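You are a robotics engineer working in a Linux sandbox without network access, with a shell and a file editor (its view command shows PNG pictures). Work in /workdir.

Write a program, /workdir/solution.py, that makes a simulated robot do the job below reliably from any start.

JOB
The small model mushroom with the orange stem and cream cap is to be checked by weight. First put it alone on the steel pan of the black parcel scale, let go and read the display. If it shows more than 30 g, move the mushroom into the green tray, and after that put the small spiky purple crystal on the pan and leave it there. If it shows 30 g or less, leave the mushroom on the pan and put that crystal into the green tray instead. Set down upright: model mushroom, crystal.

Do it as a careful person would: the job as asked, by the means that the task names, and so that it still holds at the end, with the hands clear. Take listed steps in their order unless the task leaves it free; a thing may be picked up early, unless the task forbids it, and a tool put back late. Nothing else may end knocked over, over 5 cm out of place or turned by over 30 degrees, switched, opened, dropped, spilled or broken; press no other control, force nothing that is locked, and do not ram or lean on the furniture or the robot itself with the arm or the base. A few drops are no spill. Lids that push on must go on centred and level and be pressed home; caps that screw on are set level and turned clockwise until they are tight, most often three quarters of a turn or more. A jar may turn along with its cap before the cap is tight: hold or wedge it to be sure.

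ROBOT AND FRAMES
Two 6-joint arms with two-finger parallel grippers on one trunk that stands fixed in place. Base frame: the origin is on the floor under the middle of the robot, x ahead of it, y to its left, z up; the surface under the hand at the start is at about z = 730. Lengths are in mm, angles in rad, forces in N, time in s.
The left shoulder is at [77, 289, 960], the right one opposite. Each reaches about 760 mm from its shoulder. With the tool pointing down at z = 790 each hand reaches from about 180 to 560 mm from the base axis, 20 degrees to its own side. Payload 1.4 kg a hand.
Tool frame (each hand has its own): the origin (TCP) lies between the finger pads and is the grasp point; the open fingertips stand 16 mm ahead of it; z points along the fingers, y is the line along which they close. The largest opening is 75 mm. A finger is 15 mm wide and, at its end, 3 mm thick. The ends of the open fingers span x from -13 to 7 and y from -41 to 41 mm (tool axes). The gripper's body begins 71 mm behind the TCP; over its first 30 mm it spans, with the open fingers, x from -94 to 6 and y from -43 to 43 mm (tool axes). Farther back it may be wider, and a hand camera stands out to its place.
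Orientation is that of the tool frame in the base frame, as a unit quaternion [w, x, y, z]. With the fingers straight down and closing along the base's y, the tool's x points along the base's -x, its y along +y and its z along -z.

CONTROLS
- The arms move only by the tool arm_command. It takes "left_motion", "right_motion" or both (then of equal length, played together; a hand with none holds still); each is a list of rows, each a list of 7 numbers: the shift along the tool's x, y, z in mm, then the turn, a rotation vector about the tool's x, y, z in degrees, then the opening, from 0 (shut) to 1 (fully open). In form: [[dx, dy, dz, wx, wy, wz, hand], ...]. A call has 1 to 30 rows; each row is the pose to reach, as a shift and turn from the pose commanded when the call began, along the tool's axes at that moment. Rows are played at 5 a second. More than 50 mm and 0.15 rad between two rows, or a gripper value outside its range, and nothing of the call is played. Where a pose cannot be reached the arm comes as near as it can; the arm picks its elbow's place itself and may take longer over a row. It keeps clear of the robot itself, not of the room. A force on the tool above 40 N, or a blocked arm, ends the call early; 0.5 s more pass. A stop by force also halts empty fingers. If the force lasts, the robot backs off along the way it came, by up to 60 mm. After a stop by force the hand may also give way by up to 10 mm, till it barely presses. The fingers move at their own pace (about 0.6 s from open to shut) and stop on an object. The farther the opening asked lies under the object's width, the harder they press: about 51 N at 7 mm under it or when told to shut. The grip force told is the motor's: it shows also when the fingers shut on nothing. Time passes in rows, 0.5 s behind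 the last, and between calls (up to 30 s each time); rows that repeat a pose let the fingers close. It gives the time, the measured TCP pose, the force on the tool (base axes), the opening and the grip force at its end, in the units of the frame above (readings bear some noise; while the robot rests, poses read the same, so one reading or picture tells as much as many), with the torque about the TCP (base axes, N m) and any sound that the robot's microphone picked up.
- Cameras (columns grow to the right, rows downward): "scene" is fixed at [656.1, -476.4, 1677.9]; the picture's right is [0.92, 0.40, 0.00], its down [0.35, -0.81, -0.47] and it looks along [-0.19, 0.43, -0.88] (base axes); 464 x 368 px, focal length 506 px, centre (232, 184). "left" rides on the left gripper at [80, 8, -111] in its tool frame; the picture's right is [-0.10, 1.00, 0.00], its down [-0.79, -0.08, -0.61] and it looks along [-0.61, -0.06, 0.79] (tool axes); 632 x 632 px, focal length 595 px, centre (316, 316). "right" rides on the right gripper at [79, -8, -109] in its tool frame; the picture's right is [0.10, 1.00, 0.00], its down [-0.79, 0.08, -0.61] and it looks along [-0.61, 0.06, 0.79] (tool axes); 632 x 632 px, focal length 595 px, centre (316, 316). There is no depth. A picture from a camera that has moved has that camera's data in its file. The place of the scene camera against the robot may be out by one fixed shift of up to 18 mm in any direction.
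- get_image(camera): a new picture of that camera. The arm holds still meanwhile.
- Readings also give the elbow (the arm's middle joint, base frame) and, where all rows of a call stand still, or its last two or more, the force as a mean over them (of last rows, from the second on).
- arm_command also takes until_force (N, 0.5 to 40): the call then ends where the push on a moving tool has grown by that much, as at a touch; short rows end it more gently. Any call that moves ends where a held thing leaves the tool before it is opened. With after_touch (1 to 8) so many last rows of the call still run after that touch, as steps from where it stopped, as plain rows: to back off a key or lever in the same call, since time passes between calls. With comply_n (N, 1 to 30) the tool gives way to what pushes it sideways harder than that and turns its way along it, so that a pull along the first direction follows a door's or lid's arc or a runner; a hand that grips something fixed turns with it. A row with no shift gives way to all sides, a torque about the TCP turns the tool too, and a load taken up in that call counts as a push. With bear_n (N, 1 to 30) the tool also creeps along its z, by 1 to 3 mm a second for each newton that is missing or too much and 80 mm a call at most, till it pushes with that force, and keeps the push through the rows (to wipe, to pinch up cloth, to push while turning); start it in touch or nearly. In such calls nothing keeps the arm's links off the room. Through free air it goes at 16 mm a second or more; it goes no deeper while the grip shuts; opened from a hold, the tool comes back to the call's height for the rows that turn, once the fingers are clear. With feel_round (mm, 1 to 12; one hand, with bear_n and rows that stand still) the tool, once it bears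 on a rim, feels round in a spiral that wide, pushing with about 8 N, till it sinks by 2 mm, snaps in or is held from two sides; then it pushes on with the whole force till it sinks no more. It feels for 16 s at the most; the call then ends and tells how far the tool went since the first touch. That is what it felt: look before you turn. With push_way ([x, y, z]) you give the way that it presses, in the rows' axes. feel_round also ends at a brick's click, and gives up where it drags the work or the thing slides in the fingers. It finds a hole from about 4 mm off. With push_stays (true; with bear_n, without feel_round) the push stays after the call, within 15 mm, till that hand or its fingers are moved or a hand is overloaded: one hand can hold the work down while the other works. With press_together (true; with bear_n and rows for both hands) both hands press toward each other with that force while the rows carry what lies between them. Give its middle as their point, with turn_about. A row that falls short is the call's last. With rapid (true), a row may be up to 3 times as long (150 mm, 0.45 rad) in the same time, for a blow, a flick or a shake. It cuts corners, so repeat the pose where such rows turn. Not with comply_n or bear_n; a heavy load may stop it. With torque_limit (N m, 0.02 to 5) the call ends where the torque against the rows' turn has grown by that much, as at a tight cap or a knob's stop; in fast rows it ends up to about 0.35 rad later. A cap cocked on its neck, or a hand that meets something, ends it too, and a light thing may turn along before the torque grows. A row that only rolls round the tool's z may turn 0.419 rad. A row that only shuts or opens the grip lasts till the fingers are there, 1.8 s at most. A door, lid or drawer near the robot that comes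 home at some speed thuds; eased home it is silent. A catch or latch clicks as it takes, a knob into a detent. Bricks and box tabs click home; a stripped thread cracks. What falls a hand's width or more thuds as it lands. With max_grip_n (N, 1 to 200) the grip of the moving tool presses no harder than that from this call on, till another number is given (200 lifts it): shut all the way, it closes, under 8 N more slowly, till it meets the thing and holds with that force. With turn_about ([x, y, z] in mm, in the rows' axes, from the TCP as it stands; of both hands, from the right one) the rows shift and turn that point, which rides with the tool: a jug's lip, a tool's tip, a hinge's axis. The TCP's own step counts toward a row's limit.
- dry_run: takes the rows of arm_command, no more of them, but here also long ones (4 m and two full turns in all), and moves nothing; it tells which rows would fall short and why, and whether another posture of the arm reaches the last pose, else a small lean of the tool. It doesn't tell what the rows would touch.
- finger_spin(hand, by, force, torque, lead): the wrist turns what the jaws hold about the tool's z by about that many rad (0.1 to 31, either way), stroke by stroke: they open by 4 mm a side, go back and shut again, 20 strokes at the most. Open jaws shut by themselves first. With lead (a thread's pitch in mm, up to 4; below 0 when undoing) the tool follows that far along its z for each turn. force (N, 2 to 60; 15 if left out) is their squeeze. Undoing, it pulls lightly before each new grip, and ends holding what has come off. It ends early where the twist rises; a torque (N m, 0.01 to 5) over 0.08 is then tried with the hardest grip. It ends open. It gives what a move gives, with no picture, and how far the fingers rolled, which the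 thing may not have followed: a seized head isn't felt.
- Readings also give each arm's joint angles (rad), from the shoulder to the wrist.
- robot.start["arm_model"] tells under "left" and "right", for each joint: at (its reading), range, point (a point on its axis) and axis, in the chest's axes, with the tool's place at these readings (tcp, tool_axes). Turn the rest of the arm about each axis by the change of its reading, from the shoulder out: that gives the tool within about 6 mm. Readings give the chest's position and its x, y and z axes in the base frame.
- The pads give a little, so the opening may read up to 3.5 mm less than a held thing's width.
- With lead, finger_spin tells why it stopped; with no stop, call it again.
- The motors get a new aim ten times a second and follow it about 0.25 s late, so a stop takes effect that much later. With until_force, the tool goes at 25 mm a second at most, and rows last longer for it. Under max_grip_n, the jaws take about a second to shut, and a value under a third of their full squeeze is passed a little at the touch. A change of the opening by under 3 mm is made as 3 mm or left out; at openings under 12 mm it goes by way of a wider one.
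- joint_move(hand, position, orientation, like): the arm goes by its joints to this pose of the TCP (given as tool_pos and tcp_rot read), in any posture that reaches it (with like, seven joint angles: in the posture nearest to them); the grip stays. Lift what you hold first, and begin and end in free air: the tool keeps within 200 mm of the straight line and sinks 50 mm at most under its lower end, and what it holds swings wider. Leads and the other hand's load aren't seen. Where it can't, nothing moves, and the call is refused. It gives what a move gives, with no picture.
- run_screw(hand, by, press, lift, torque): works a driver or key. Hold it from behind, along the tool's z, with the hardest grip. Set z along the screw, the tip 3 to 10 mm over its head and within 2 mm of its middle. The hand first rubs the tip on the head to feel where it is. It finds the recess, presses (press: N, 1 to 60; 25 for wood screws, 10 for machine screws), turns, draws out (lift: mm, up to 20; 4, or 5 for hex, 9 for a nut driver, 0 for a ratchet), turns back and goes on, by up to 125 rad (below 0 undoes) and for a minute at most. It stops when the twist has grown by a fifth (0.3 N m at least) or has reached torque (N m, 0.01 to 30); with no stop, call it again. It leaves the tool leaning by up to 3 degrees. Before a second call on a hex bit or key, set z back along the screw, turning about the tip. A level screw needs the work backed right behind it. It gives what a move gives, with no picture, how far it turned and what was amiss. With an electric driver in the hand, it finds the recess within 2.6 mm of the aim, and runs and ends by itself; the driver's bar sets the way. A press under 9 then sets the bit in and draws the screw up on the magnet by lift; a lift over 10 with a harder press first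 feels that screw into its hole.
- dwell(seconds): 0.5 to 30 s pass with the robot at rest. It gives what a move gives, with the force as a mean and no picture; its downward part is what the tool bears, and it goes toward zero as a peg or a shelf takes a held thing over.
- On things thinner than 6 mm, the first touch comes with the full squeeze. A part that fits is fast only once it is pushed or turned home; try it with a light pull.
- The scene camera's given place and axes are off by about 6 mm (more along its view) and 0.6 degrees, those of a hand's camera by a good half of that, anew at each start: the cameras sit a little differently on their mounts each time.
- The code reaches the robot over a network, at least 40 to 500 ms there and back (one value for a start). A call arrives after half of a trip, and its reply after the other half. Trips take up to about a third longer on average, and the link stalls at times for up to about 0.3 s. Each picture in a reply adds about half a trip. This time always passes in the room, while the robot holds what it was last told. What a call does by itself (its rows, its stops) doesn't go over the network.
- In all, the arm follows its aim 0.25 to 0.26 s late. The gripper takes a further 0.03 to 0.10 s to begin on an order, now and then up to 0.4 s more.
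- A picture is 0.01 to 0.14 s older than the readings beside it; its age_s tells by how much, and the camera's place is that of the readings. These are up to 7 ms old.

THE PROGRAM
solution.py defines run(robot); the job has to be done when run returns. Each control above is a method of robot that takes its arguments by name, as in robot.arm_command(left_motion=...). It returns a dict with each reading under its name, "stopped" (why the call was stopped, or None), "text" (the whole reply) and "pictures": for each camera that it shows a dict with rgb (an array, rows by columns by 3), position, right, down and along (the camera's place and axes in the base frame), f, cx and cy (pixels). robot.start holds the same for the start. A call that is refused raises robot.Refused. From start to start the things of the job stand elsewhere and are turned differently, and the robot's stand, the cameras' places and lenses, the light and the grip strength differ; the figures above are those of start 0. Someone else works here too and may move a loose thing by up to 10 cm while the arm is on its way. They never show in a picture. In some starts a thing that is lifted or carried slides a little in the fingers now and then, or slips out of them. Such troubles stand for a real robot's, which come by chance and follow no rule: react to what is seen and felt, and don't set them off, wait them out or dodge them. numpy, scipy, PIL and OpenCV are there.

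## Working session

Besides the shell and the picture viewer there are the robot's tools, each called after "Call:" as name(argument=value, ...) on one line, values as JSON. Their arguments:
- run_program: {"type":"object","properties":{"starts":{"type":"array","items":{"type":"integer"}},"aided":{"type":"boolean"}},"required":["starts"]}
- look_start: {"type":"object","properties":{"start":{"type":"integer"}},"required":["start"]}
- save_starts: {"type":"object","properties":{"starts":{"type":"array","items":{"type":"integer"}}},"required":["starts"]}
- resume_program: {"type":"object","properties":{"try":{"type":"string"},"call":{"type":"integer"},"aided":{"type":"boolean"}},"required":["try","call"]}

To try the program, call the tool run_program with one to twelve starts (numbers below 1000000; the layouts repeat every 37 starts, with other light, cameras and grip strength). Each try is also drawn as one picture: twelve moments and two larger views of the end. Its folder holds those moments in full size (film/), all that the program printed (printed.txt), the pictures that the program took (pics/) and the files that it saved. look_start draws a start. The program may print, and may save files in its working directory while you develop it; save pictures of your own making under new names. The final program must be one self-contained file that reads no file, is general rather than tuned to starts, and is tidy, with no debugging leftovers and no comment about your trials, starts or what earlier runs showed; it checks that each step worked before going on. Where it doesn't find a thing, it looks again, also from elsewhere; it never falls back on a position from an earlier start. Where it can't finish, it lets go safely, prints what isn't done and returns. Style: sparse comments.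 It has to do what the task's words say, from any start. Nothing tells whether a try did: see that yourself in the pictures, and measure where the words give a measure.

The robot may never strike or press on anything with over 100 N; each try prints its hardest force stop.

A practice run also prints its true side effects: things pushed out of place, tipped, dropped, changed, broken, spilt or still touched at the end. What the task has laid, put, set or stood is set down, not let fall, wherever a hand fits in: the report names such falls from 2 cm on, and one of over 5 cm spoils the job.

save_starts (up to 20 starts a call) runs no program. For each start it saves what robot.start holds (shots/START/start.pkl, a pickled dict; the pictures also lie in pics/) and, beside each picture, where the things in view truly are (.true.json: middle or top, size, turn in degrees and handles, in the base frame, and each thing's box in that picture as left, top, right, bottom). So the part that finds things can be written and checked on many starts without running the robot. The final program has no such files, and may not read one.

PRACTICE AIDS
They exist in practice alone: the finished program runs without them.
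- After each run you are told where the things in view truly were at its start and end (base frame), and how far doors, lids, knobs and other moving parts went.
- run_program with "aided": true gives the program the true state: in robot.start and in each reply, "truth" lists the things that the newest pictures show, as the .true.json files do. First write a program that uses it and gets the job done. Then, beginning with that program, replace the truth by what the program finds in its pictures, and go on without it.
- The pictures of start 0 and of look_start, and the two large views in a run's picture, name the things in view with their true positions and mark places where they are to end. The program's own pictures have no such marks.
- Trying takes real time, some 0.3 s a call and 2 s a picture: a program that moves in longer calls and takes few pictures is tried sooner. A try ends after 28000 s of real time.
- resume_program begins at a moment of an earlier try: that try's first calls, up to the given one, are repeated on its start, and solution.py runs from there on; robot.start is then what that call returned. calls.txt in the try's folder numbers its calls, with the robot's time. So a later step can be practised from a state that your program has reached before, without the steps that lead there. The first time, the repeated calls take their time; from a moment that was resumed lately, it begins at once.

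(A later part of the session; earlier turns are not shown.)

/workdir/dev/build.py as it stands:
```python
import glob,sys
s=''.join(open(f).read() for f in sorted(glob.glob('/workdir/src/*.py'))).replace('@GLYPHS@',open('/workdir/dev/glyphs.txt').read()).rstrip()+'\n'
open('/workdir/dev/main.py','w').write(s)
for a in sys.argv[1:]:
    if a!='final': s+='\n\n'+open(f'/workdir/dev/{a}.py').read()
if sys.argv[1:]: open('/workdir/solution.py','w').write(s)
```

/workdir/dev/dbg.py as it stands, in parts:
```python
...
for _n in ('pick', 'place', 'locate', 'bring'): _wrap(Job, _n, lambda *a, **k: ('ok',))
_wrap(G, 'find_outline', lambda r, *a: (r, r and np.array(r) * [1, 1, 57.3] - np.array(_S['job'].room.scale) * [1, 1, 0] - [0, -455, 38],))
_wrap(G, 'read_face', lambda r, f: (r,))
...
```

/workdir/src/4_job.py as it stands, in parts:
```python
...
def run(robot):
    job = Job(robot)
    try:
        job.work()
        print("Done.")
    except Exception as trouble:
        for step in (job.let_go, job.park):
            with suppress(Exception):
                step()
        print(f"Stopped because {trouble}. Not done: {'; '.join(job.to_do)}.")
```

```bash
cd /workdir && sed -i "s/np.array(_S\['job'\].room.scale) \* \[1, 1, 0\]/np.array(_S['job'].room.scale or (0, 0, 0)) * [1, 1, 0]/" dev/dbg.py && sed -i 's/Stopped because {trouble}/Stopped: {trouble}/' src/4_job.py && python3 dev/build.py dbg blind; grep -h -E "find_outline|calibrate" runs/036_start11[16]/log.txt | cut -c1-220
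```

```text
 23.2 #22 find_outline Place(x=np.float64(694.1453026453848), y=np.float64(81.56426187514396), yaw=np.float64(-0.0009799261274929436)) [253.7 484.7 -38.1]
 29.1 #27 calibrate left (0, 25) [440.4  51.9   0. ] [667.7  97.6   0.1] eye 2 [ 1.  -0.9 -2.9]
 40.6 #34 calibrate right (0, 25) [440.4  51.9   0. ] [667.9  98.2   0.1] eye 2 [ 1.9 -0.3  0.3]
 46.9 #38 find_outline Place(x=np.float64(436.32135876162727), y=np.float64(-403.30988574248585), yaw=np.float64(0.6072678738396823)) [-4.1 -0.2 -3.2]
 21.9 #22 find_outline Place(x=np.float64(679.5081922616774), y=np.float64(90.69421650937616), yaw=np.float64(1.9895660029787543)) [237.7 443.5  76. ]
 27.7 #27 calibrate left (0, 25) [441.9 102.2  -0. ] [647.2 115.7   2. ] eye 2 [-4.4  3.3  0.7]
 44.6 #38 calibrate right (0, 25) [441.9 102.2  -0. ] [646.1 117.6   2. ] eye 2 [ 0.5 -5.   1. ]
 50.6 #42 find_outline Place(x=np.float64(443.3429234514746), y=np.float64(-357.6864246542981), yaw=np.float64(0.5672403040099756)) [ 1.5 -4.9 -5.5]
```

Call:
run_program(starts=[113,118])

```text
start 113: the program ran to its end; ended at 230 s after 155 calls; force stops 0; side effects: none; picture: runs/037_start113/film.png
truly, at the start (base frame, mm): model mushroom middle [527.0, -200.0, 761.0], turned 128.0 degrees; parcel scale pan top [468.0, 90.0, 748.0], turned -90.0 degrees; finished parts tray middle [666.0, 160.0, 740.0], turned 46.0 degrees; model crystal middle [501.0, -38.0, 751.0], turned -23.0 degrees; parcel scale middle [450.0, 90.0, 739.0], turned -90.0 degrees; parcel scale tare button middle [364.0, 35.0, 749.0], slid to -0.0 (shut 0.0, open 2.0); ring diorama middle [450.0, -365.0, 829.0], turned -142.0 degrees; model cat middle [369.0, -268.0, 750.0], turned -126.0 degrees; model turtle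 middle [386.0, -208.0, 738.0], turned -121.0 degrees; model penguin middle [385.0, -150.0, 747.0], turned -144.0 degrees; model frog middle [450.0, -160.0, 745.0], turned -142.0 degrees
truly, at the end (base frame, mm): model mushroom middle [668.0, 159.0, 765.0], turned -99.0 degrees; parcel scale pan top [468.0, 90.0, 748.0], turned -90.0 degrees; finished parts tray middle [666.0, 160.0, 740.0], turned 46.0 degrees; model crystal middle [465.0, 96.0, 769.0], turned -15.0 degrees; ring diorama middle [450.0, -365.0, 829.0], turned -142.0 degrees; model cat middle [369.0, -268.0, 750.0], turned -126.0 degrees; model turtle middle [386.0, -208.0, 738.0], turned -121.0 degrees; model penguin middle [385.0, -150.0, 747.0], turned -144.0 degrees
truly, parts that move: parcel scale tare button slides from 0 (shut) to 2 (open) mm: -0 at the start, -0 to -0 on the way, -0 at the end; first jointed lizard sixth link turns from -30 (shut) to 30 (open) degrees: -14 at the start, -14 to -14 on the way, -14 at the end; first jointed lizard fifth link turns from -30 (shut) to 30 (open) degrees: -22 at the start, -22 to -22 on the way, -22 at the end; first jointed lizard fourth link turns from -30 (shut) to 30 (open) degrees: -16 at the start, -16 to -16 on the way, -16 at the end; second jointed lizard sixth link turns from -30 (shut) to 30 (open) degrees: -14 at the start, -14 to -14 on the way, -14 at the end; first jointed lizard third link turns from -30 (shut) to 30 (open) degrees: 8 at the start, 8 to 8 on the way, 8 at the end; first jointed lizard second link turns from -30 (shut) to 30 (open) degrees: 18 at the start, 18 to 18 on the way, 18 at the end; second jointed lizard fifth link turns from -30 (shut) to 30 (open) degrees: -22 at the start, -22 to -22 on the way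, -22 at the end
blind 2
Trying again: the mushroom is not where it was.
The display shows 55 g.
Done.

start 118: the program ran to its end; ended at 236 s after 154 calls; force stops 0; side effects: none; picture: runs/037_start118/film.png
truly, at the start (base frame, mm): model mushroom middle [513.0, -217.0, 761.0], turned -165.0 degrees; parcel scale pan top [418.0, 90.0, 748.0], turned -90.0 degrees; finished parts tray middle [651.0, 166.0, 740.0], turned -61.0 degrees; model crystal middle [361.0, -68.0, 751.0], turned 142.0 degrees; ring diorama middle [400.0, -365.0, 829.0], turned -142.0 degrees; parcel scale tare button middle [314.0, 35.0, 749.0], slid to -0.0 (shut 0.0, open 2.0); parcel scale middle [400.0, 90.0, 739.0], turned -90.0 degrees; model cat middle [319.0, -268.0, 750.0], turned -126.0 degrees; model turtle middle [336.0, -208.0, 738.0], turned -121.0 degrees; model penguin middle [335.0, -150.0, 747.0], turned -144.0 degrees; model frog middle [400.0, -160.0, 745.0], turned -142.0 degrees; first jointed lizard sixth link middle [560.0, -248.0, 735.0], turned to -14.0 degrees (shut -30.0, open 30.0); second jointed lizard sixth link middle [595.0, -280.0, 735.0], turned to -14.0 degrees (shut -30.0, open 30.0); ring diorama middle [720.0, -380.0, 829.0], turned -145.0 degrees; first jointed lizard fifth link middle [587.0, -236.0, 736.0], turned to -22.0 degrees (shut -30.0, open 30.0)
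truly, at the end (base frame, mm): model mushroom middle [654.0, 165.0, 765.0], turned -47.0 degrees; parcel scale pan top [418.0, 90.0, 748.0], turned -90.0 degrees; finished parts tray middle [651.0, 166.0, 740.0], turned -61.0 degrees; model crystal middle [423.0, 92.0, 769.0], turned 150.0 degrees; ring diorama middle [400.0, -365.0, 829.0], turned -142.0 degrees; model cat middle [319.0, -268.0, 750.0], turned -126.0 degrees; model turtle middle [336.0, -208.0, 738.0], turned -121.0 degrees; model penguin middle [335.0, -150.0, 747.0], turned -144.0 degrees
truly, parts that move: parcel scale tare button slides from 0 (shut) to 2 (open) mm: -0 at the start, -0 to -0 on the way, -0 at the end; first jointed lizard sixth link turns from -30 (shut) to 30 (open) degrees: -14 at the start, -14 to -14 on the way, -14 at the end; second jointed lizard sixth link turns from -30 (shut) to 30 (open) degrees: -14 at the start, -14 to -14 on the way, -14 at the end; first jointed lizard fifth link turns from -30 (shut) to 30 (open) degrees: -22 at the start, -22 to -22 on the way, -22 at the end; first jointed lizard fourth link turns from -30 (shut) to 30 (open) degrees: -16 at the start, -16 to -16 on the way, -16 at the end; first jointed lizard third link turns from -30 (shut) to 30 (open) degrees: 8 at the start, 8 to 8 on the way, 8 at the end; first jointed lizard second link turns from -30 (shut) to 30 (open) degrees: 18 at the start, 18 to 18 on the way, 18 at the end; second jointed lizard fifth link turns from -30 (shut) to 30 (open) degrees: -22 at the start, -22 to -22 on the way, -22 at the end
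blind 0
The display shows 55 g.
Done.
```

```bash
cd /workdir && python3 dev/build.py dbg
```

```text
(no output)
```

Call:
run_program(starts=[86,84,123,264,307,154,246,310,346,269])

```text
start 86: the program ran to its end; ended at 206 s after 143 calls; force stops 0; side effects: none; picture: runs/038_start86/film.png
truly, at the start (base frame, mm): model mushroom middle [453.0, -237.0, 761.0], turned -15.0 degrees; parcel scale pan top [418.0, 90.0, 748.0], turned -90.0 degrees; finished parts tray middle [647.0, 122.0, 740.0], turned -166.0 degrees; model crystal middle [428.0, -61.0, 751.0], turned -142.0 degrees; ring diorama middle [396.0, -370.0, 829.0], turned -132.0 degrees; parcel scale tare button middle [314.0, 35.0, 749.0], slid to -0.0 (shut 0.0, open 2.0); parcel scale middle [400.0, 90.0, 739.0], turned -90.0 degrees; model cat middle [320.0, -268.0, 750.0], turned -126.0 degrees; model penguin middle [335.0, -150.0, 747.0], turned -144.0 degrees; model turtle middle [336.0, -208.0, 738.0], turned -121.0 degrees; model frog middle [400.0, -160.0, 745.0], turned -142.0 degrees; first jointed lizard sixth link middle [560.0, -248.0, 735.0], turned to -14.0 degrees (shut -30.0, open 30.0); second jointed lizard sixth link middle [595.0, -280.0, 735.0], turned to -14.0 degrees (shut -30.0, open 30.0); second jointed lizard fifth link middle [622.0, -279.0, 735.0], turned to -22.0 degrees (shut -30.0, open 30.0); ring diorama middle [720.0, -380.0, 829.0], turned -145.0 degrees; first jointed lizard fifth link middle [588.0, -236.0, 736.0], turned to -22.0 degrees (shut -30.0, open 30.0)
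truly, at the end (base frame, mm): model mushroom middle [652.0, 122.0, 765.0], turned 107.0 degrees; parcel scale pan top [418.0, 90.0, 748.0], turned -90.0 degrees; finished parts tray middle [647.0, 122.0, 740.0], turned -165.0 degrees; model crystal middle [407.0, 75.0, 769.0], turned -127.0 degrees; ring diorama middle [396.0, -370.0, 829.0], turned -132.0 degrees; model cat middle [320.0, -268.0, 750.0], turned -126.0 degrees; model turtle middle [336.0, -208.0, 738.0], turned -121.0 degrees; model penguin middle [335.0, -150.0, 747.0], turned -144.0 degrees; model frog middle [400.0, -160.0, 745.0], turned -142.0 degrees
truly, parts that move: parcel scale tare button slides from 0 (shut) to 2 (open) mm: -0 at the start, -0 to -0 on the way, -0 at the end; first jointed lizard sixth link turns from -30 (shut) to 30 (open) degrees: -14 at the start, -14 to -14 on the way, -14 at the end; second jointed lizard sixth link turns from -30 (shut) to 30 (open) degrees: -14 at the start, -14 to -14 on the way, -14 at the end; second jointed lizard fifth link turns from -30 (shut) to 30 (open) degrees: -22 at the start, -22 to -22 on the way, -22 at the end; first jointed lizard fifth link turns from -30 (shut) to 30 (open) degrees: -22 at the start, -22 to -22 on the way, -22 at the end; first jointed lizard fourth link turns from -30 (shut) to 30 (open) degrees: -16 at the start, -16 to -16 on the way, -16 at the end; first jointed lizard third link turns from -30 (shut) to 30 (open) degrees: 8 at the start, 8 to 8 on the way, 8 at the end; first jointed lizard second link turns from -30 (shut) to 30 (open) degrees: 18 at the start, 18 to 18 on the way, 18 at the end
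The display shows 55 g.
Done.

start 84: the program ran to its end; ended at 202 s after 142 calls; force stops 0; side effects: none; picture: runs/038_start84/film.png
truly, at the start (base frame, mm): model mushroom middle [542.0, -294.0, 761.0], turned -83.0 degrees; parcel scale pan top [418.0, 90.0, 748.0], turned -90.0 degrees; finished parts tray middle [636.0, 25.0, 740.0], turned 3.0 degrees; model crystal middle [450.0, -71.0, 751.0], turned 130.0 degrees; ring diorama middle [400.0, -365.0, 829.0], turned -142.0 degrees; parcel scale tare button middle [314.0, 35.0, 749.0], slid to -0.0 (shut 0.0, open 2.0); parcel scale middle [400.0, 90.0, 739.0], turned -90.0 degrees; model cat middle [319.0, -268.0, 750.0], turned -126.0 degrees; model penguin middle [335.0, -150.0, 747.0], turned -144.0 degrees; model frog middle [400.0, -160.0, 745.0], turned -142.0 degrees; model turtle middle [336.0, -208.0, 738.0], turned -121.0 degrees; first jointed lizard sixth link middle [560.0, -248.0, 735.0], turned to -14.0 degrees (shut -30.0, open 30.0); second jointed lizard sixth link middle [595.0, -280.0, 735.0], turned to -14.0 degrees (shut -30.0, open 30.0)
truly, at the end (base frame, mm): model mushroom middle [640.0, 24.0, 765.0], turned 23.0 degrees; parcel scale pan top [418.0, 90.0, 748.0], turned -90.0 degrees; finished parts tray middle [636.0, 25.0, 740.0], turned 3.0 degrees; model crystal middle [425.0, 92.0, 769.0], turned 146.0 degrees; ring diorama middle [400.0, -365.0, 829.0], turned -142.0 degrees; model cat middle [319.0, -268.0, 750.0], turned -126.0 degrees; model turtle middle [336.0, -208.0, 738.0], turned -121.0 degrees
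truly, parts that move: parcel scale tare button slides from 0 (shut) to 2 (open) mm: -0 at the start, -0 to -0 on the way, -0 at the end; first jointed lizard sixth link turns from -30 (shut) to 30 (open) degrees: -14 at the start, -14 to -14 on the way, -14 at the end; second jointed lizard sixth link turns from -30 (shut) to 30 (open) degrees: -14 at the start, -14 to -14 on the way, -14 at the end; first jointed lizard fifth link turns from -30 (shut) to 30 (open) degrees: -22 at the start, -22 to -22 on the way, -22 at the end; first jointed lizard fourth link turns from -30 (shut) to 30 (open) degrees: -16 at the start, -16 to -16 on the way, -16 at the end; first jointed lizard third link turns from -30 (shut) to 30 (open) degrees: 8 at the start, 8 to 8 on the way, 8 at the end; second jointed lizard fifth link turns from -30 (shut) to 30 (open) degrees: -22 at the start, -22 to -22 on the way, -22 at the end; second jointed lizard fourth link turns from -30 (shut) to 30 (open) degrees: -16 at the start, -16 to -16 on the way, -16 at the end
Trying again: the mushroom is not where it was.
The display shows 55 g.
Done.

start 123: the program ran to its end; ended at 220 s after 138 calls; force stops 0; side effects: none; picture: runs/038_start123/film.png
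truly, at the start (base frame, mm): model mushroom middle [453.0, -238.0, 761.0], turned -15.0 degrees; parcel scale pan top [418.0, 90.0, 748.0], turned -90.0 degrees; finished parts tray middle [647.0, 122.0, 740.0], turned -166.0 degrees; model crystal middle [428.0, -61.0, 751.0], turned -142.0 degrees; model penguin middle [335.0, -150.0, 747.0], turned -144.0 degrees; model frog middle [400.0, -160.0, 745.0], turned -142.0 degrees; model turtle middle [336.0, -208.0, 738.0], turned -121.0 degrees; model cat middle [319.0, -268.0, 750.0], turned -126.0 degrees; ring diorama middle [400.0, -365.0, 829.0], turned -142.0 degrees; parcel scale tare button middle [314.0, 35.0, 749.0], slid to -0.0 (shut 0.0, open 2.0); parcel scale middle [400.0, 90.0, 739.0], turned -90.0 degrees; first jointed lizard sixth link middle [560.0, -248.0, 735.0], turned to -14.0 degrees (shut -30.0, open 30.0); first jointed lizard fifth link middle [587.0, -236.0, 736.0], turned to -22.0 degrees (shut -30.0, open 30.0); first jointed lizard fourth link middle [610.0, -217.0, 736.0], turned to -16.0 degrees (shut -30.0, open 30.0); first jointed lizard third link middle [624.0, -192.0, 737.0], turned to 8.0 degrees (shut -30.0, open 30.0); second jointed lizard sixth link middle [595.0, -280.0, 735.0], turned to -14.0 degrees (shut -30.0, open 30.0)
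truly, at the end (base frame, mm): model mushroom middle [654.0, 122.0, 765.0], turned 103.0 degrees; parcel scale pan top [418.0, 90.0, 748.0], turned -90.0 degrees; finished parts tray middle [647.0, 122.0, 740.0], turned -166.0 degrees; model crystal middle [430.0, 83.0, 769.0], turned -127.0 degrees; ring diorama middle [400.0, -365.0, 829.0], turned -142.0 degrees; model cat middle [319.0, -268.0, 750.0], turned -126.0 degrees; model turtle middle [336.0, -208.0, 738.0], turned -121.0 degrees; model penguin middle [335.0, -150.0, 747.0], turned -144.0 degrees; model frog middle [400.0, -160.0, 745.0], turned -142.0 degrees
truly, parts that move: parcel scale tare button slides from 0 (shut) to 2 (open) mm: -0 at the start, -0 to -0 on the way, -0 at the end; first jointed lizard sixth link turns from -30 (shut) to 30 (open) degrees: -14 at the start, -14 to -14 on the way, -14 at the end; first jointed lizard fifth link turns from -30 (shut) to 30 (open) degrees: -22 at the start, -22 to -22 on the way, -22 at the end; first jointed lizard fourth link turns from -30 (shut) to 30 (open) degrees: -16 at the start, -16 to -16 on the way, -16 at the end; first jointed lizard third link turns from -30 (shut) to 30 (open) degrees: 8 at the start, 8 to 8 on the way, 8 at the end; second jointed lizard sixth link turns from -30 (shut) to 30 (open) degrees: -14 at the start, -14 to -14 on the way, -14 at the end; first jointed lizard second link turns from -30 (shut) to 30 (open) degrees: 18 at the start, 18 to 18 on the way, 18 at the end; second jointed lizard fifth link turns from -30 (shut) to 30 (open) degrees: -22 at the start, -22 to -22 on the way, -22 at the end
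The display shows 55 g.
Done.

start 264: the program ran to its end; ended at 211 s after 141 calls; force stops 0; side effects: none; picture: runs/038_start264/film.png
truly, at the start (base frame, mm): model mushroom middle [563.0, -235.0, 761.0], turned -171.0 degrees; parcel scale pan top [468.0, 90.0, 748.0], turned -90.0 degrees; finished parts tray middle [655.0, 105.0, 740.0], turned 112.0 degrees; model crystal middle [416.0, -32.0, 751.0], turned 120.0 degrees; parcel scale tare button middle [364.0, 35.0, 749.0], slid to -0.0 (shut 0.0, open 2.0); parcel scale middle [450.0, 90.0, 739.0], turned -90.0 degrees; ring diorama middle [450.0, -365.0, 829.0], turned -142.0 degrees; model cat middle [369.0, -268.0, 750.0], turned -126.0 degrees; model penguin middle [385.0, -150.0, 747.0], turned -144.0 degrees; model frog middle [450.0, -160.0, 745.0], turned -142.0 degrees; model turtle middle [386.0, -208.0, 738.0], turned -121.0 degrees
truly, at the end (base frame, mm): model mushroom middle [662.0, 103.0, 765.0], turned -51.0 degrees; parcel scale pan top [468.0, 90.0, 748.0], turned -90.0 degrees; finished parts tray middle [655.0, 105.0, 740.0], turned 112.0 degrees; model crystal middle [467.0, 94.0, 769.0], turned 138.0 degrees; ring diorama middle [450.0, -365.0, 829.0], turned -142.0 degrees; model cat middle [369.0, -268.0, 750.0], turned -126.0 degrees; model turtle middle [386.0, -208.0, 738.0], turned -121.0 degrees
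truly, parts that move: parcel scale tare button slides from 0 (shut) to 2 (open) mm: -0 at the start, -0 to -0 on the way, -0 at the end; first jointed lizard sixth link turns from -30 (shut) to 30 (open) degrees: -14 at the start, -14 to -14 on the way, -14 at the end; first jointed lizard fifth link turns from -30 (shut) to 30 (open) degrees: -22 at the start, -22 to -22 on the way, -22 at the end; first jointed lizard fourth link turns from -30 (shut) to 30 (open) degrees: -16 at the start, -16 to -16 on the way, -16 at the end; first jointed lizard third link turns from -30 (shut) to 30 (open) degrees: 8 at the start, 8 to 8 on the way, 8 at the end; first jointed lizard second link turns from -30 (shut) to 30 (open) degrees: 18 at the start, 18 to 18 on the way, 18 at the end; second jointed lizard sixth link turns from -30 (shut) to 30 (open) degrees: -14 at the start, -14 to -14 on the way, -14 at the end; second jointed lizard fifth link turns from -30 (shut) to 30 (open) degrees: -22 at the start, -22 to -22 on the way, -22 at the end
The display shows 55 g.
Done.

start 307: the program ran to its end; ended at 210 s after 162 calls; force stops 0; side effects: none; picture: runs/038_start307/film.png
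truly, at the start (base frame, mm): model mushroom middle [521.0, -163.0, 761.0], turned -121.0 degrees; parcel scale pan top [418.0, 140.0, 748.0], turned -90.0 degrees; finished parts tray middle [624.0, 225.0, 740.0], turned 158.0 degrees; model crystal middle [376.0, 14.0, 751.0], turned 130.0 degrees; ring diorama middle [400.0, -315.0, 829.0], turned -142.0 degrees; parcel scale middle [400.0, 140.0, 739.0], turned -90.0 degrees; parcel scale tare button middle [314.0, 85.0, 749.0], slid to -0.0 (shut 0.0, open 2.0); model cat middle [320.0, -218.0, 750.0], turned -126.0 degrees; model turtle middle [336.0, -158.0, 738.0], turned -121.0 degrees; model penguin middle [335.0, -100.0, 747.0], turned -144.0 degrees; second jointed lizard sixth link middle [595.0, -230.0, 735.0], turned to -14.0 degrees (shut -30.0, open 30.0); first jointed lizard sixth link middle [560.0, -198.0, 735.0], turned to -14.0 degrees (shut -30.0, open 30.0); model frog middle [400.0, -110.0, 745.0], turned -142.0 degrees; ring diorama middle [720.0, -330.0, 829.0], turned -145.0 degrees; second jointed lizard fifth link middle [622.0, -229.0, 735.0], turned to -22.0 degrees (shut -30.0, open 30.0); first jointed lizard fifth link middle [588.0, -186.0, 736.0], turned to -22.0 degrees (shut -30.0, open 30.0)
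truly, at the end (base frame, mm): model mushroom middle [626.0, 228.0, 765.0], turned 13.0 degrees; parcel scale pan top [418.0, 140.0, 748.0], turned -90.0 degrees; finished parts tray middle [624.0, 225.0, 740.0], turned 158.0 degrees; model crystal middle [423.0, 144.0, 769.0], turned 169.0 degrees; ring diorama middle [400.0, -315.0, 829.0], turned -142.0 degrees; model cat middle [320.0, -218.0, 750.0], turned -126.0 degrees; model turtle middle [336.0, -158.0, 738.0], turned -121.0 degrees
truly, parts that move: parcel scale tare button slides from 0 (shut) to 2 (open) mm: -0 at the start, -0 to -0 on the way, -0 at the end; second jointed lizard sixth link turns from -30 (shut) to 30 (open) degrees: -14 at the start, -14 to -14 on the way, -14 at the end; first jointed lizard sixth link turns from -30 (shut) to 30 (open) degrees: -14 at the start, -14 to -14 on the way, -14 at the end; second jointed lizard fifth link turns from -30 (shut) to 30 (open) degrees: -22 at the start, -22 to -22 on the way, -22 at the end; first jointed lizard fifth link turns from -30 (shut) to 30 (open) degrees: -22 at the start, -22 to -22 on the way, -22 at the end; second jointed lizard fourth link turns from -30 (shut) to 30 (open) degrees: -16 at the start, -16 to -16 on the way, -16 at the end; first jointed lizard fourth link turns from -30 (shut) to 30 (open) degrees: -16 at the start, -16 to -16 on the way, -16 at the end; first jointed lizard third link turns from -30 (shut) to 30 (open) degrees: 8 at the start, 8 to 8 on the way, 8 at the end
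The display shows 55 g.
Trying again: the crystal is not where it was.
Done.

start 154: the program ran to its end; ended at 290 s after 205 calls; force stops 0; side effects: none; picture: runs/038_start154/film.png
truly, at the start (base frame, mm): model mushroom middle [566.0, -160.0, 761.0], turned 62.0 degrees; parcel scale pan top [468.0, 140.0, 748.0], turned -90.0 degrees; finished parts tray middle [702.0, 152.0, 740.0], turned 68.0 degrees; model crystal middle [446.0, -36.0, 751.0], turned -18.0 degrees; parcel scale tare button middle [364.0, 85.0, 749.0], slid to -0.0 (shut 0.0, open 2.0); parcel scale middle [450.0, 140.0, 739.0], turned -90.0 degrees; ring diorama middle [450.0, -315.0, 829.0], turned -142.0 degrees; model penguin middle [385.0, -100.0, 747.0], turned -144.0 degrees; model cat middle [369.0, -218.0, 750.0], turned -126.0 degrees; model frog middle [450.0, -110.0, 745.0], turned -142.0 degrees; model turtle middle [386.0, -158.0, 738.0], turned -121.0 degrees
truly, at the end (base frame, mm): model mushroom middle [703.0, 152.0, 765.0], turned 106.0 degrees; parcel scale pan top [468.0, 140.0, 748.0], turned -90.0 degrees; finished parts tray middle [702.0, 152.0, 740.0], turned 68.0 degrees; model crystal middle [469.0, 143.0, 769.0], turned 1.0 degrees; ring diorama middle [450.0, -315.0, 829.0], turned -142.0 degrees; model cat middle [369.0, -218.0, 750.0], turned -126.0 degrees
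truly, parts that move: parcel scale tare button slides from 0 (shut) to 2 (open) mm: -0 at the start, -0 to -0 on the way, -0 at the end; first jointed lizard sixth link turns from -30 (shut) to 30 (open) degrees: -14 at the start, -14 to -14 on the way, -14 at the end; first jointed lizard fifth link turns from -30 (shut) to 30 (open) degrees: -22 at the start, -22 to -22 on the way, -22 at the end; first jointed lizard fourth link turns from -30 (shut) to 30 (open) degrees: -16 at the start, -16 to -16 on the way, -16 at the end; second jointed lizard sixth link turns from -30 (shut) to 30 (open) degrees: -14 at the start, -14 to -14 on the way, -14 at the end; first jointed lizard third link turns from -30 (shut) to 30 (open) degrees: 8 at the start, 8 to 8 on the way, 8 at the end; first jointed lizard second link turns from -30 (shut) to 30 (open) degrees: 18 at the start, 18 to 18 on the way, 18 at the end; second jointed lizard fifth link turns from -30 (shut) to 30 (open) degrees: -22 at the start, -22 to -22 on the way, -22 at the end
Trying again: the mushroom is not where it was.
Trying again: the left arm stopped: stopped in row 1 (left hand): the held thing left the tool; the commanded pose is now the measured one.
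The display shows 55 g.
Done.

start 246: the program ran to its end; ended at 207 s after 149 calls; force stops 0; side effects: none; picture: runs/038_start246/film.png
truly, at the start (base frame, mm): model mushroom middle [524.0, -195.0, 761.0], turned 145.0 degrees; parcel scale pan top [418.0, 90.0, 748.0], turned -90.0 degrees; finished parts tray middle [629.0, 124.0, 740.0], turned 131.0 degrees; model crystal middle [419.0, -52.0, 751.0], turned -38.0 degrees; ring diorama middle [400.0, -365.0, 829.0], turned -142.0 degrees; parcel scale middle [400.0, 90.0, 739.0], turned -90.0 degrees; parcel scale tare button middle [314.0, 35.0, 749.0], slid to -0.0 (shut 0.0, open 2.0); model cat middle [319.0, -268.0, 750.0], turned -126.0 degrees; model turtle middle [336.0, -208.0, 738.0], turned -121.0 degrees; model penguin middle [335.0, -150.0, 747.0], turned -144.0 degrees; first jointed lizard sixth link middle [560.0, -248.0, 735.0], turned to -14.0 degrees (shut -30.0, open 30.0); second jointed lizard sixth link middle [595.0, -280.0, 735.0], turned to -14.0 degrees (shut -30.0, open 30.0); model frog middle [400.0, -160.0, 745.0], turned -142.0 degrees; second jointed lizard fifth link middle [622.0, -279.0, 735.0], turned to -22.0 degrees (shut -30.0, open 30.0); ring diorama middle [720.0, -380.0, 829.0], turned -145.0 degrees; first jointed lizard fifth link middle [587.0, -236.0, 736.0], turned to -22.0 degrees (shut -30.0, open 30.0)
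truly, at the end (base frame, mm): model mushroom middle [630.0, 121.0, 765.0], turned -128.0 degrees; parcel scale pan top [418.0, 90.0, 748.0], turned -90.0 degrees; finished parts tray middle [629.0, 124.0, 740.0], turned 131.0 degrees; model crystal middle [423.0, 90.0, 769.0], turned -20.0 degrees; ring diorama middle [400.0, -365.0, 829.0], turned -142.0 degrees; model cat middle [319.0, -268.0, 750.0], turned -126.0 degrees; model turtle middle [336.0, -208.0, 738.0], turned -121.0 degrees
truly, parts that move: parcel scale tare button slides from 0 (shut) to 2 (open) mm: -0 at the start, -0 to -0 on the way, -0 at the end; first jointed lizard sixth link turns from -30 (shut) to 30 (open) degrees: -14 at the start, -14 to -14 on the way, -14 at the end; second jointed lizard sixth link turns from -30 (shut) to 30 (open) degrees: -14 at the start, -14 to -14 on the way, -14 at the end; second jointed lizard fifth link turns from -30 (shut) to 30 (open) degrees: -22 at the start, -22 to -22 on the way, -22 at the end; first jointed lizard fifth link turns from -30 (shut) to 30 (open) degrees: -22 at the start, -22 to -22 on the way, -22 at the end; first jointed lizard fourth link turns from -30 (shut) to 30 (open) degrees: -16 at the start, -16 to -16 on the way, -16 at the end; first jointed lizard third link turns from -30 (shut) to 30 (open) degrees: 8 at the start, 8 to 8 on the way, 8 at the end; first jointed lizard second link turns from -30 (shut) to 30 (open) degrees: 18 at the start, 18 to 18 on the way, 18 at the end
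The display shows 55 g.
Trying again: the mushroom is not where it was.
Done.

start 310: the program ran to its end; ended at 223 s after 138 calls; force stops 0; side effects: none; picture: runs/038_start310/film.png
truly, at the start (base frame, mm): model mushroom middle [522.0, -160.0, 761.0], turned -107.0 degrees; parcel scale pan top [468.0, 90.0, 748.0], turned -90.0 degrees; finished parts tray middle [695.0, 152.0, 740.0], turned 90.0 degrees; model crystal middle [510.0, -67.0, 751.0], turned -166.0 degrees; ring diorama middle [450.0, -365.0, 829.0], turned -142.0 degrees; parcel scale tare button middle [364.0, 35.0, 749.0], slid to -0.0 (shut 0.0, open 2.0); parcel scale middle [450.0, 90.0, 739.0], turned -90.0 degrees; model cat middle [369.0, -268.0, 750.0], turned -126.0 degrees; model turtle middle [386.0, -208.0, 738.0], turned -121.0 degrees; model penguin middle [385.0, -150.0, 747.0], turned -144.0 degrees; model frog middle [450.0, -160.0, 745.0], turned -142.0 degrees; first jointed lizard sixth link middle [610.0, -248.0, 735.0], turned to -14.0 degrees (shut -30.0, open 30.0); second jointed lizard sixth link middle [645.0, -280.0, 735.0], turned to -14.0 degrees (shut -30.0, open 30.0)
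truly, at the end (base frame, mm): model mushroom middle [698.0, 151.0, 765.0], turned -61.0 degrees; parcel scale pan top [468.0, 90.0, 748.0], turned -90.0 degrees; finished parts tray middle [695.0, 152.0, 740.0], turned 90.0 degrees; model crystal middle [462.0, 77.0, 769.0], turned -144.0 degrees; ring diorama middle [450.0, -365.0, 829.0], turned -142.0 degrees; model cat middle [369.0, -268.0, 750.0], turned -126.0 degrees; model turtle middle [386.0, -208.0, 738.0], turned -121.0 degrees
truly, parts that move: parcel scale tare button slides from 0 (shut) to 2 (open) mm: -0 at the start, -0 to -0 on the way, -0 at the end; first jointed lizard sixth link turns from -30 (shut) to 30 (open) degrees: -14 at the start, -14 to -14 on the way, -14 at the end; second jointed lizard sixth link turns from -30 (shut) to 30 (open) degrees: -14 at the start, -14 to -14 on the way, -14 at the end; first jointed lizard fifth link turns from -30 (shut) to 30 (open) degrees: -22 at the start, -22 to -22 on the way, -22 at the end; first jointed lizard fourth link turns from -30 (shut) to 30 (open) degrees: -16 at the start, -16 to -16 on the way, -16 at the end; first jointed lizard third link turns from -30 (shut) to 30 (open) degrees: 8 at the start, 8 to 8 on the way, 8 at the end; first jointed lizard second link turns from -30 (shut) to 30 (open) degrees: 18 at the start, 18 to 18 on the way, 18 at the end; second jointed lizard fifth link turns from -30 (shut) to 30 (open) degrees: -22 at the start, -22 to -22 on the way, -22 at the end
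The display shows 55 g.
Done.

start 346: the program ran to its end; ended at 198 s after 149 calls; force stops 0; side effects: none; picture: runs/038_start346/film.png
truly, at the start (base frame, mm): model mushroom middle [528.0, -161.0, 761.0], turned -50.0 degrees; parcel scale pan top [418.0, 90.0, 748.0], turned -90.0 degrees; finished parts tray middle [577.0, 82.0, 740.0], turned -92.0 degrees; model crystal middle [418.0, -46.0, 751.0], turned -49.0 degrees; ring diorama middle [400.0, -365.0, 829.0], turned -142.0 degrees; parcel scale tare button middle [314.0, 35.0, 749.0], slid to -0.0 (shut 0.0, open 2.0); parcel scale middle [400.0, 90.0, 739.0], turned -90.0 degrees; model cat middle [320.0, -268.0, 750.0], turned -126.0 degrees; model turtle middle [336.0, -208.0, 738.0], turned -121.0 degrees; model penguin middle [335.0, -150.0, 747.0], turned -144.0 degrees; model frog middle [400.0, -160.0, 745.0], turned -142.0 degrees; first jointed lizard sixth link middle [560.0, -248.0, 735.0], turned to -14.0 degrees (shut -30.0, open 30.0); second jointed lizard sixth link middle [595.0, -280.0, 735.0], turned to -14.0 degrees (shut -30.0, open 30.0); second jointed lizard fifth link middle [622.0, -279.0, 735.0], turned to -22.0 degrees (shut -30.0, open 30.0); ring diorama middle [720.0, -380.0, 829.0], turned -145.0 degrees; first jointed lizard fifth link middle [588.0, -236.0, 736.0], turned to -22.0 degrees (shut -30.0, open 30.0)
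truly, at the end (base frame, mm): model mushroom middle [580.0, 80.0, 765.0], turned -18.0 degrees; parcel scale pan top [418.0, 90.0, 748.0], turned -90.0 degrees; finished parts tray middle [577.0, 82.0, 740.0], turned -91.0 degrees; model crystal middle [421.0, 93.0, 769.0], turned -42.0 degrees; ring diorama middle [400.0, -365.0, 829.0], turned -142.0 degrees; model cat middle [320.0, -268.0, 750.0], turned -126.0 degrees; model turtle middle [336.0, -208.0, 738.0], turned -121.0 degrees; model penguin middle [335.0, -150.0, 747.0], turned -144.0 degrees; model frog middle [400.0, -160.0, 745.0], turned -142.0 degrees
truly, parts that move: parcel scale tare button slides from 0 (shut) to 2 (open) mm: -0 at the start, -0 to -0 on the way, -0 at the end; first jointed lizard sixth link turns from -30 (shut) to 30 (open) degrees: -14 at the start, -14 to -14 on the way, -14 at the end; second jointed lizard sixth link turns from -30 (shut) to 30 (open) degrees: -14 at the start, -14 to -14 on the way, -14 at the end; second jointed lizard fifth link turns from -30 (shut) to 30 (open) degrees: -22 at the start, -22 to -22 on the way, -22 at the end; first jointed lizard fifth link turns from -30 (shut) to 30 (open) degrees: -22 at the start, -22 to -22 on the way, -22 at the end; first jointed lizard fourth link turns from -30 (shut) to 30 (open) degrees: -16 at the start, -16 to -16 on the way, -16 at the end; first jointed lizard third link turns from -30 (shut) to 30 (open) degrees: 8 at the start, 8 to 8 on the way, 8 at the end; first jointed lizard second link turns from -30 (shut) to 30 (open) degrees: 18 at the start, 18 to 18 on the way, 18 at the end
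The display shows 55 g.
Trying again: the right arm stopped: stopped in row 3 (right hand): the held thing left the tool; the commanded pose is now the measured one.
Done.

start 269: the program ran to its end; ended at 200 s after 142 calls; force stops 0; side effects: none; picture: runs/038_start269/film.png
truly, at the start (base frame, mm): model mushroom middle [542.0, -294.0, 761.0], turned -83.0 degrees; parcel scale pan top [418.0, 90.0, 748.0], turned -90.0 degrees; finished parts tray middle [636.0, 25.0, 740.0], turned 3.0 degrees; model crystal middle [450.0, -71.0, 751.0], turned 130.0 degrees; ring diorama middle [400.0, -365.0, 829.0], turned -142.0 degrees; parcel scale tare button middle [314.0, 35.0, 749.0], slid to -0.0 (shut 0.0, open 2.0); parcel scale middle [400.0, 90.0, 739.0], turned -90.0 degrees; model cat middle [319.0, -268.0, 750.0], turned -126.0 degrees; model penguin middle [335.0, -150.0, 747.0], turned -144.0 degrees; model frog middle [400.0, -160.0, 745.0], turned -142.0 degrees; model turtle middle [336.0, -208.0, 738.0], turned -121.0 degrees
truly, at the end (base frame, mm): model mushroom middle [639.0, 27.0, 765.0], turned -20.0 degrees; parcel scale pan top [418.0, 90.0, 748.0], turned -90.0 degrees; finished parts tray middle [636.0, 25.0, 740.0], turned 3.0 degrees; model crystal middle [423.0, 91.0, 769.0], turned 147.0 degrees; ring diorama middle [400.0, -365.0, 829.0], turned -142.0 degrees; model cat middle [319.0, -268.0, 750.0], turned -126.0 degrees; model turtle middle [336.0, -208.0, 738.0], turned -121.0 degrees
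truly, parts that move: parcel scale tare button slides from 0 (shut) to 2 (open) mm: -0 at the start, -0 to -0 on the way, -0 at the end; first jointed lizard sixth link turns from -30 (shut) to 30 (open) degrees: -14 at the start, -14 to -14 on the way, -14 at the end; first jointed lizard fifth link turns from -30 (shut) to 30 (open) degrees: -22 at the start, -22 to -22 on the way, -22 at the end; first jointed lizard fourth link turns from -30 (shut) to 30 (open) degrees: -16 at the start, -16 to -16 on the way, -16 at the end; second jointed lizard sixth link turns from -30 (shut) to 30 (open) degrees: -14 at the start, -14 to -14 on the way, -14 at the end; first jointed lizard third link turns from -30 (shut) to 30 (open) degrees: 8 at the start, 8 to 8 on the way, 8 at the end; second jointed lizard fifth link turns from -30 (shut) to 30 (open) degrees: -22 at the start, -22 to -22 on the way, -22 at the end; second jointed lizard fourth link turns from -30 (shut) to 30 (open) degrees: -16 at the start, -16 to -16 on the way, -16 at the end
The display shows 55 g.
Trying again: the mushroom is not where it was.
Done.
```

```bash
cd /workdir && for s in 246 269 84; do echo == $s; grep -E "measure|TROUBLE|candidates mush|cheapest" runs/038_start$s/log.txt | grep -B3 -A3 TROUBLE | cut -c1-170; done; echo == 154; grep -E "measure|TROUBLE|cheapest|check_hold|STOP|grip " runs/038_start154/log.txt | head -42| cut -c1-170
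```

```text
== 246
105.7 #72 candidates mushroom [array([409.5,  91.4, 748. ])]
105.7 #72 cheapest_move 6.2 ('left', array([407.7,  99.5, 780.4, -30. ,   0. ,  35. ]), array([615. , 133.2, 766.4,  -4.1,   0. ,  35. ]))
109.8 #74 measure mushroom (array([353.5, 127. , 748.7]), array([0., 0.])) exp [412.8  96.6 748. ] true None
109.8 #74 pick TROUBLE the mushroom is not where it was
119.0 #77 candidates mushroom []
119.0 #77 candidates mushroom []
122.4 #79 measure mushroom (array([351. , 130.3, 748.5]), array([0., 0.])) exp [370.4 124.6 748. ] true None
== 269
 93.4 #68 cheapest_move 7.1 ('left', array([390.8,  72.8, 779.6, -34.5,   0. ,  45. ]), array([637.3,  37. , 765.6, -37.1,   0. ,  45. ]))
 97.7 #70 measure mushroom (array([416.8,  63.7, 749.5]), array([0., 0.])) exp [393.7  70.8 748. ] true None
100.7 #72 measure mushroom (array([471. ,  49.5, 749.4]), array([0., 0.])) exp [416.8  63.7 749.5] true None
100.7 #72 pick TROUBLE the mushroom is not where it was
109.3 #75 candidates mushroom [array([475.5,  51.6, 748. ])]
109.3 #75 candidates mushroom [array([475.5,  51.6, 748. ])]
112.9 #77 measure mushroom (array([471.2,  47.6, 749.4]), array([0., 0.])) exp [475.5  51.6 748. ] true None
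== 84
 42.8 #30 candidates mushroom [array([ 562., -281.,  730.])]
 42.8 #30 cheapest_move 13.3 ('right', array([ 556.8, -291.8,  768. ,   64.7,    0. ,    0. ]), array([420.7,  73.6, 786. , 147.3,   0. ,   0. ]))
 49.1 #32 measure mushroom None exp [ 562. -281.  730.] true None
 49.1 #32 pick TROUBLE the mushroom is not where it was
 59.4 #36 candidates mushroom [array([ 477.3, -238.6,  730. ])]
 59.4 #36 candidates mushroom [array([ 477.3, -238.6,  730. ])]
 62.3 #38 measure mushroom (array([ 477.7, -235.7,  730.7]), array([0., 0.])) exp [ 477.3 -238.6  730. ] true None
== 154
 48.0 #36 cheapest_move 6.9 ('right', array([ 551.8, -148.5,  762.9,  -46.1,    0. ,   30. ]), array([456.4, 147.5, 780.9,  48.5,   0. ,  30. ]))
 53.0 #38 measure mushroom (array([ 507.4, -152.4,  733. ]), array([0., 0.])) exp [ 556.6 -153.5  730. ] true None
 53.0 #38 pick TROUBLE the mushroom is not where it was
 59.9 #40 grip 75.0 75.0 [481.  -76.9 872.7]
 67.5 #44 measure mushroom (array([ 473.1, -158.7,  731.7]), array([0., 0.])) exp [ 472.8 -164.5  730. ] true None
 67.5 #44 cheapest_move 6.5 ('left', array([ 469.9, -155.3,  761.9,  -48. ,    0. ,   40. ]), array([456.6, 154.3, 779.9, -20.2,   0. ,  40. ]))
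 82.0 #47 measure mushroom (array([ 482.7, -158.9,  734.1]), array([0., 0.])) exp [ 473.1 -158.7  730. ] true None
 84.6 #49 measure mushroom (array([ 485.2, -156.2,  734.1]), array([0., 0.])) exp [ 482.7 -158.9  734.1] true None
 87.2 #51 measure mushroom (array([ 485.3, -157.1,  734.3]), array([0., 0.])) exp [ 485.2 -156.2  734.1] true None
 90.9 #53 measure mushroom (array([ 484. , -158.5,  734.8]), array([0., 0.])) exp [ 485.3 -157.1  734.3] true None
 92.3 #55 measure mushroom (array([ 483.4, -158.5,  734.8]), array([0., 0.])) exp [ 484.  -158.5  734.8] true None
 96.0 #58 grip 0 51.5 [ 481.2 -155.3  763.3]
 98.3 #61 check_hold grip in tool [ -7.   -2.1 -12. ] axis [ 0.6 -0.2] foot [ 476.5 -155.4  761. ] true None
104.0 #63 check_hold grip in tool [ -6.8  -2.1 -12.5] axis [ 0.6 -0.1] foot [451.2 156.9 770.9] true None
105.7 #66 check_hold grip in tool [ -6.7  -2.1 -12.7] axis [ 0.1 -0.2] foot [454.3 155.1 756.8] true None
111.6 #71 STOPPED stopped in row 1 (left hand): the held thing left the tool; the commanded pose is now the measured one
111.6 #71 nudge TROUBLE the left arm stopped: stopped in row 1 (left hand): the held thing left the tool; the commanded pose is now the measured one
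111.6 #71 place TROUBLE the left arm stopped: stopped in row 1 (left hand): the held thing left the tool; the commanded pose is now the measured one
112.8 #72 grip 0 45.6 [461.  154.7 777.8]
117.8 #74 check_hold grip in tool [ -6.9  -0.9 -17.8] axis [6.6 6.7] foot [ 470.6 -155.5  757.2] true None
121.0 #76 check_hold grip in tool [ -8.   -0.4 -16.8] axis [ 2.7 -1.6] foot [ 479.2 -154.2  756.6] true None
123.4 #79 check_hold grip in tool [ -8.   -0.5 -16.8] axis [-0.1 -0. ] foot [ 479.5 -154.9  756.3] true None
125.1 #81 check_hold grip in tool [ -8.   -0.5 -16.9] axis [ 0.  -0.1] foot [ 478.6 -154.5  739.9] true None
131.1 #87 grip 54.6 54.6 [ 485.4 -154.9  757.1]
132.5 #88 grip 66.0 66.7 [ 484.8 -154.6  756.6]
142.9 #93 measure mushroom (array([ 474.1, -161. ,  732.1]), array([0., 0.])) exp [ 475.1 -166.2  730. ] true None
142.9 #93 cheapest_move 6.6 ('left', array([ 471. , -157.5,  761.9,  -48.1,    0. ,   40. ]), array([456.6, 154.3, 779.9, -20.2,   0. ,  40. ]))
156.8 #96 measure mushroom (array([ 481.8, -159.5,  731.4]), array([0., 0.])) exp [ 474.1 -161.   730. ] true None
159.5 #98 measure mushroom (array([ 485. , -156.8,  731.3]), array([0., 0.])) exp [ 481.8 -159.5  731.4] true None
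162.3 #100 measure mushroom (array([ 484. , -157.1,  731.4]), array([0., 0.])) exp [ 485.  -156.8  731.3] true None
164.8 #102 measure mushroom (array([ 482.8, -159.8,  730.3]), array([0., 0.])) exp [ 484.  -157.1  731.4] true None
166.2 #104 measure mushroom (array([ 482.8, -159.4,  731.4]), array([0., 0.])) exp [ 482.8 -159.8  730.3] true None
169.9 #107 STOPPED stopped in row 1 (left hand): the held thing left the tool; the commanded pose is now the measured one
169.9 #107 grip TROUBLE the left arm stopped: stopped in row 1 (left hand): the held thing left the tool; the commanded pose is now the measured one
171.2 #108 grip 0 46.2 [ 483.7 -156.8  765.1]
172.4 #110 check_hold grip in tool [ -5.6  -0.5 -12.6] axis [6.3 6. ] foot [ 474.7 -158.3  757.7] true None
179.1 #112 check_hold grip in tool [ -5.8  -0.5 -12.5] axis [ 0.9 -0.6] foot [452.2 155.4 768.3] true None
180.8 #115 check_hold grip in tool [ -5.   -0.4 -13.8] axis [-0.8  0.1] foot [454.4 155.5 756.9] true None
188.3 #123 grip 55.2 55.2 [459.7 156.2 777.6]
189.7 #124 grip 66.0 66.3 [457.1 157.2 775.9]
191.9 #126 measure mushroom (array([461.6, 150.2, 747.7]), array([0., 0.])) exp [458.9 153.5 748.5] true None
202.2 #133 cheapest_move 7.8 ('left', array([458.3, 151.5, 779.6, -20.5,   0. ,  45. ]), array([691.1, 163.5, 765.6, -12.2,   0. ,  45. ]))
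```

```bash
cd /workdir && python3 dev/build.py final && awk 'length>120{print FILENAME": "FNR": "length}' solution.py; python3 - <<'E'
import ast,re,collections
s=open('/workdir/solution.py').read(); t=ast.parse(s)
w=collections.Counter(re.findall(r'[A-Za-z_]\w*',s))
names=set()
for n in ast.walk(t):
    if isinstance(n,(ast.FunctionDef,ast.ClassDef)): names.add(n.name)
    elif isinstance(n,ast.Name) and isinstance(n.ctx,ast.Store): names.add(n.id)
    elif isinstance(n,ast.Attribute) and isinstance(n.ctx,ast.Store): names.add(n.attr)
    elif isinstance(n,ast.alias): names.add(n.asname or n.name)
print([n for n in names if w[n]<2], len(s.splitlines()))
E
grep -n -i -E "start [0-9]|trial|debug|open\(|truth|earlier" solution.py; grep -n "print(" solution.py; grep -n -E "^\s*# [A-Z]" solution.py; cat dev/light.py; python3 dev/build.py dbg light
```

```text
['run'] 1624
1562:                print(f"Trying again: {trouble}.")
1604:        print(f"The display shows {grams} g.")
1619:        print("Done.")
1624:        print(f"Stopped: {trouble}. Not done: {'; '.join(job.to_do)}.")
848:    # Errors of the readings: an offset of each joint and a shift of the whole arm.
853:    # The hand as spheres in the tool's frame: x, y, z, radius.
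907:    # Moving
964:        # A thing that settles between the closing fingers can end the call early.
976:        # A pressed wrist gives way outward, so each step draws in a little.
988:    # Planning
1072:    # Seeing
1230:    # Finding things
1374:    # Handling things
1457:            # The thing is known to stand level on the surface, which shows the hand's remaining error.
1486:        # The wrist gives way outward at the touch, so the aim lies a little short.
LIMIT_G = 100
```

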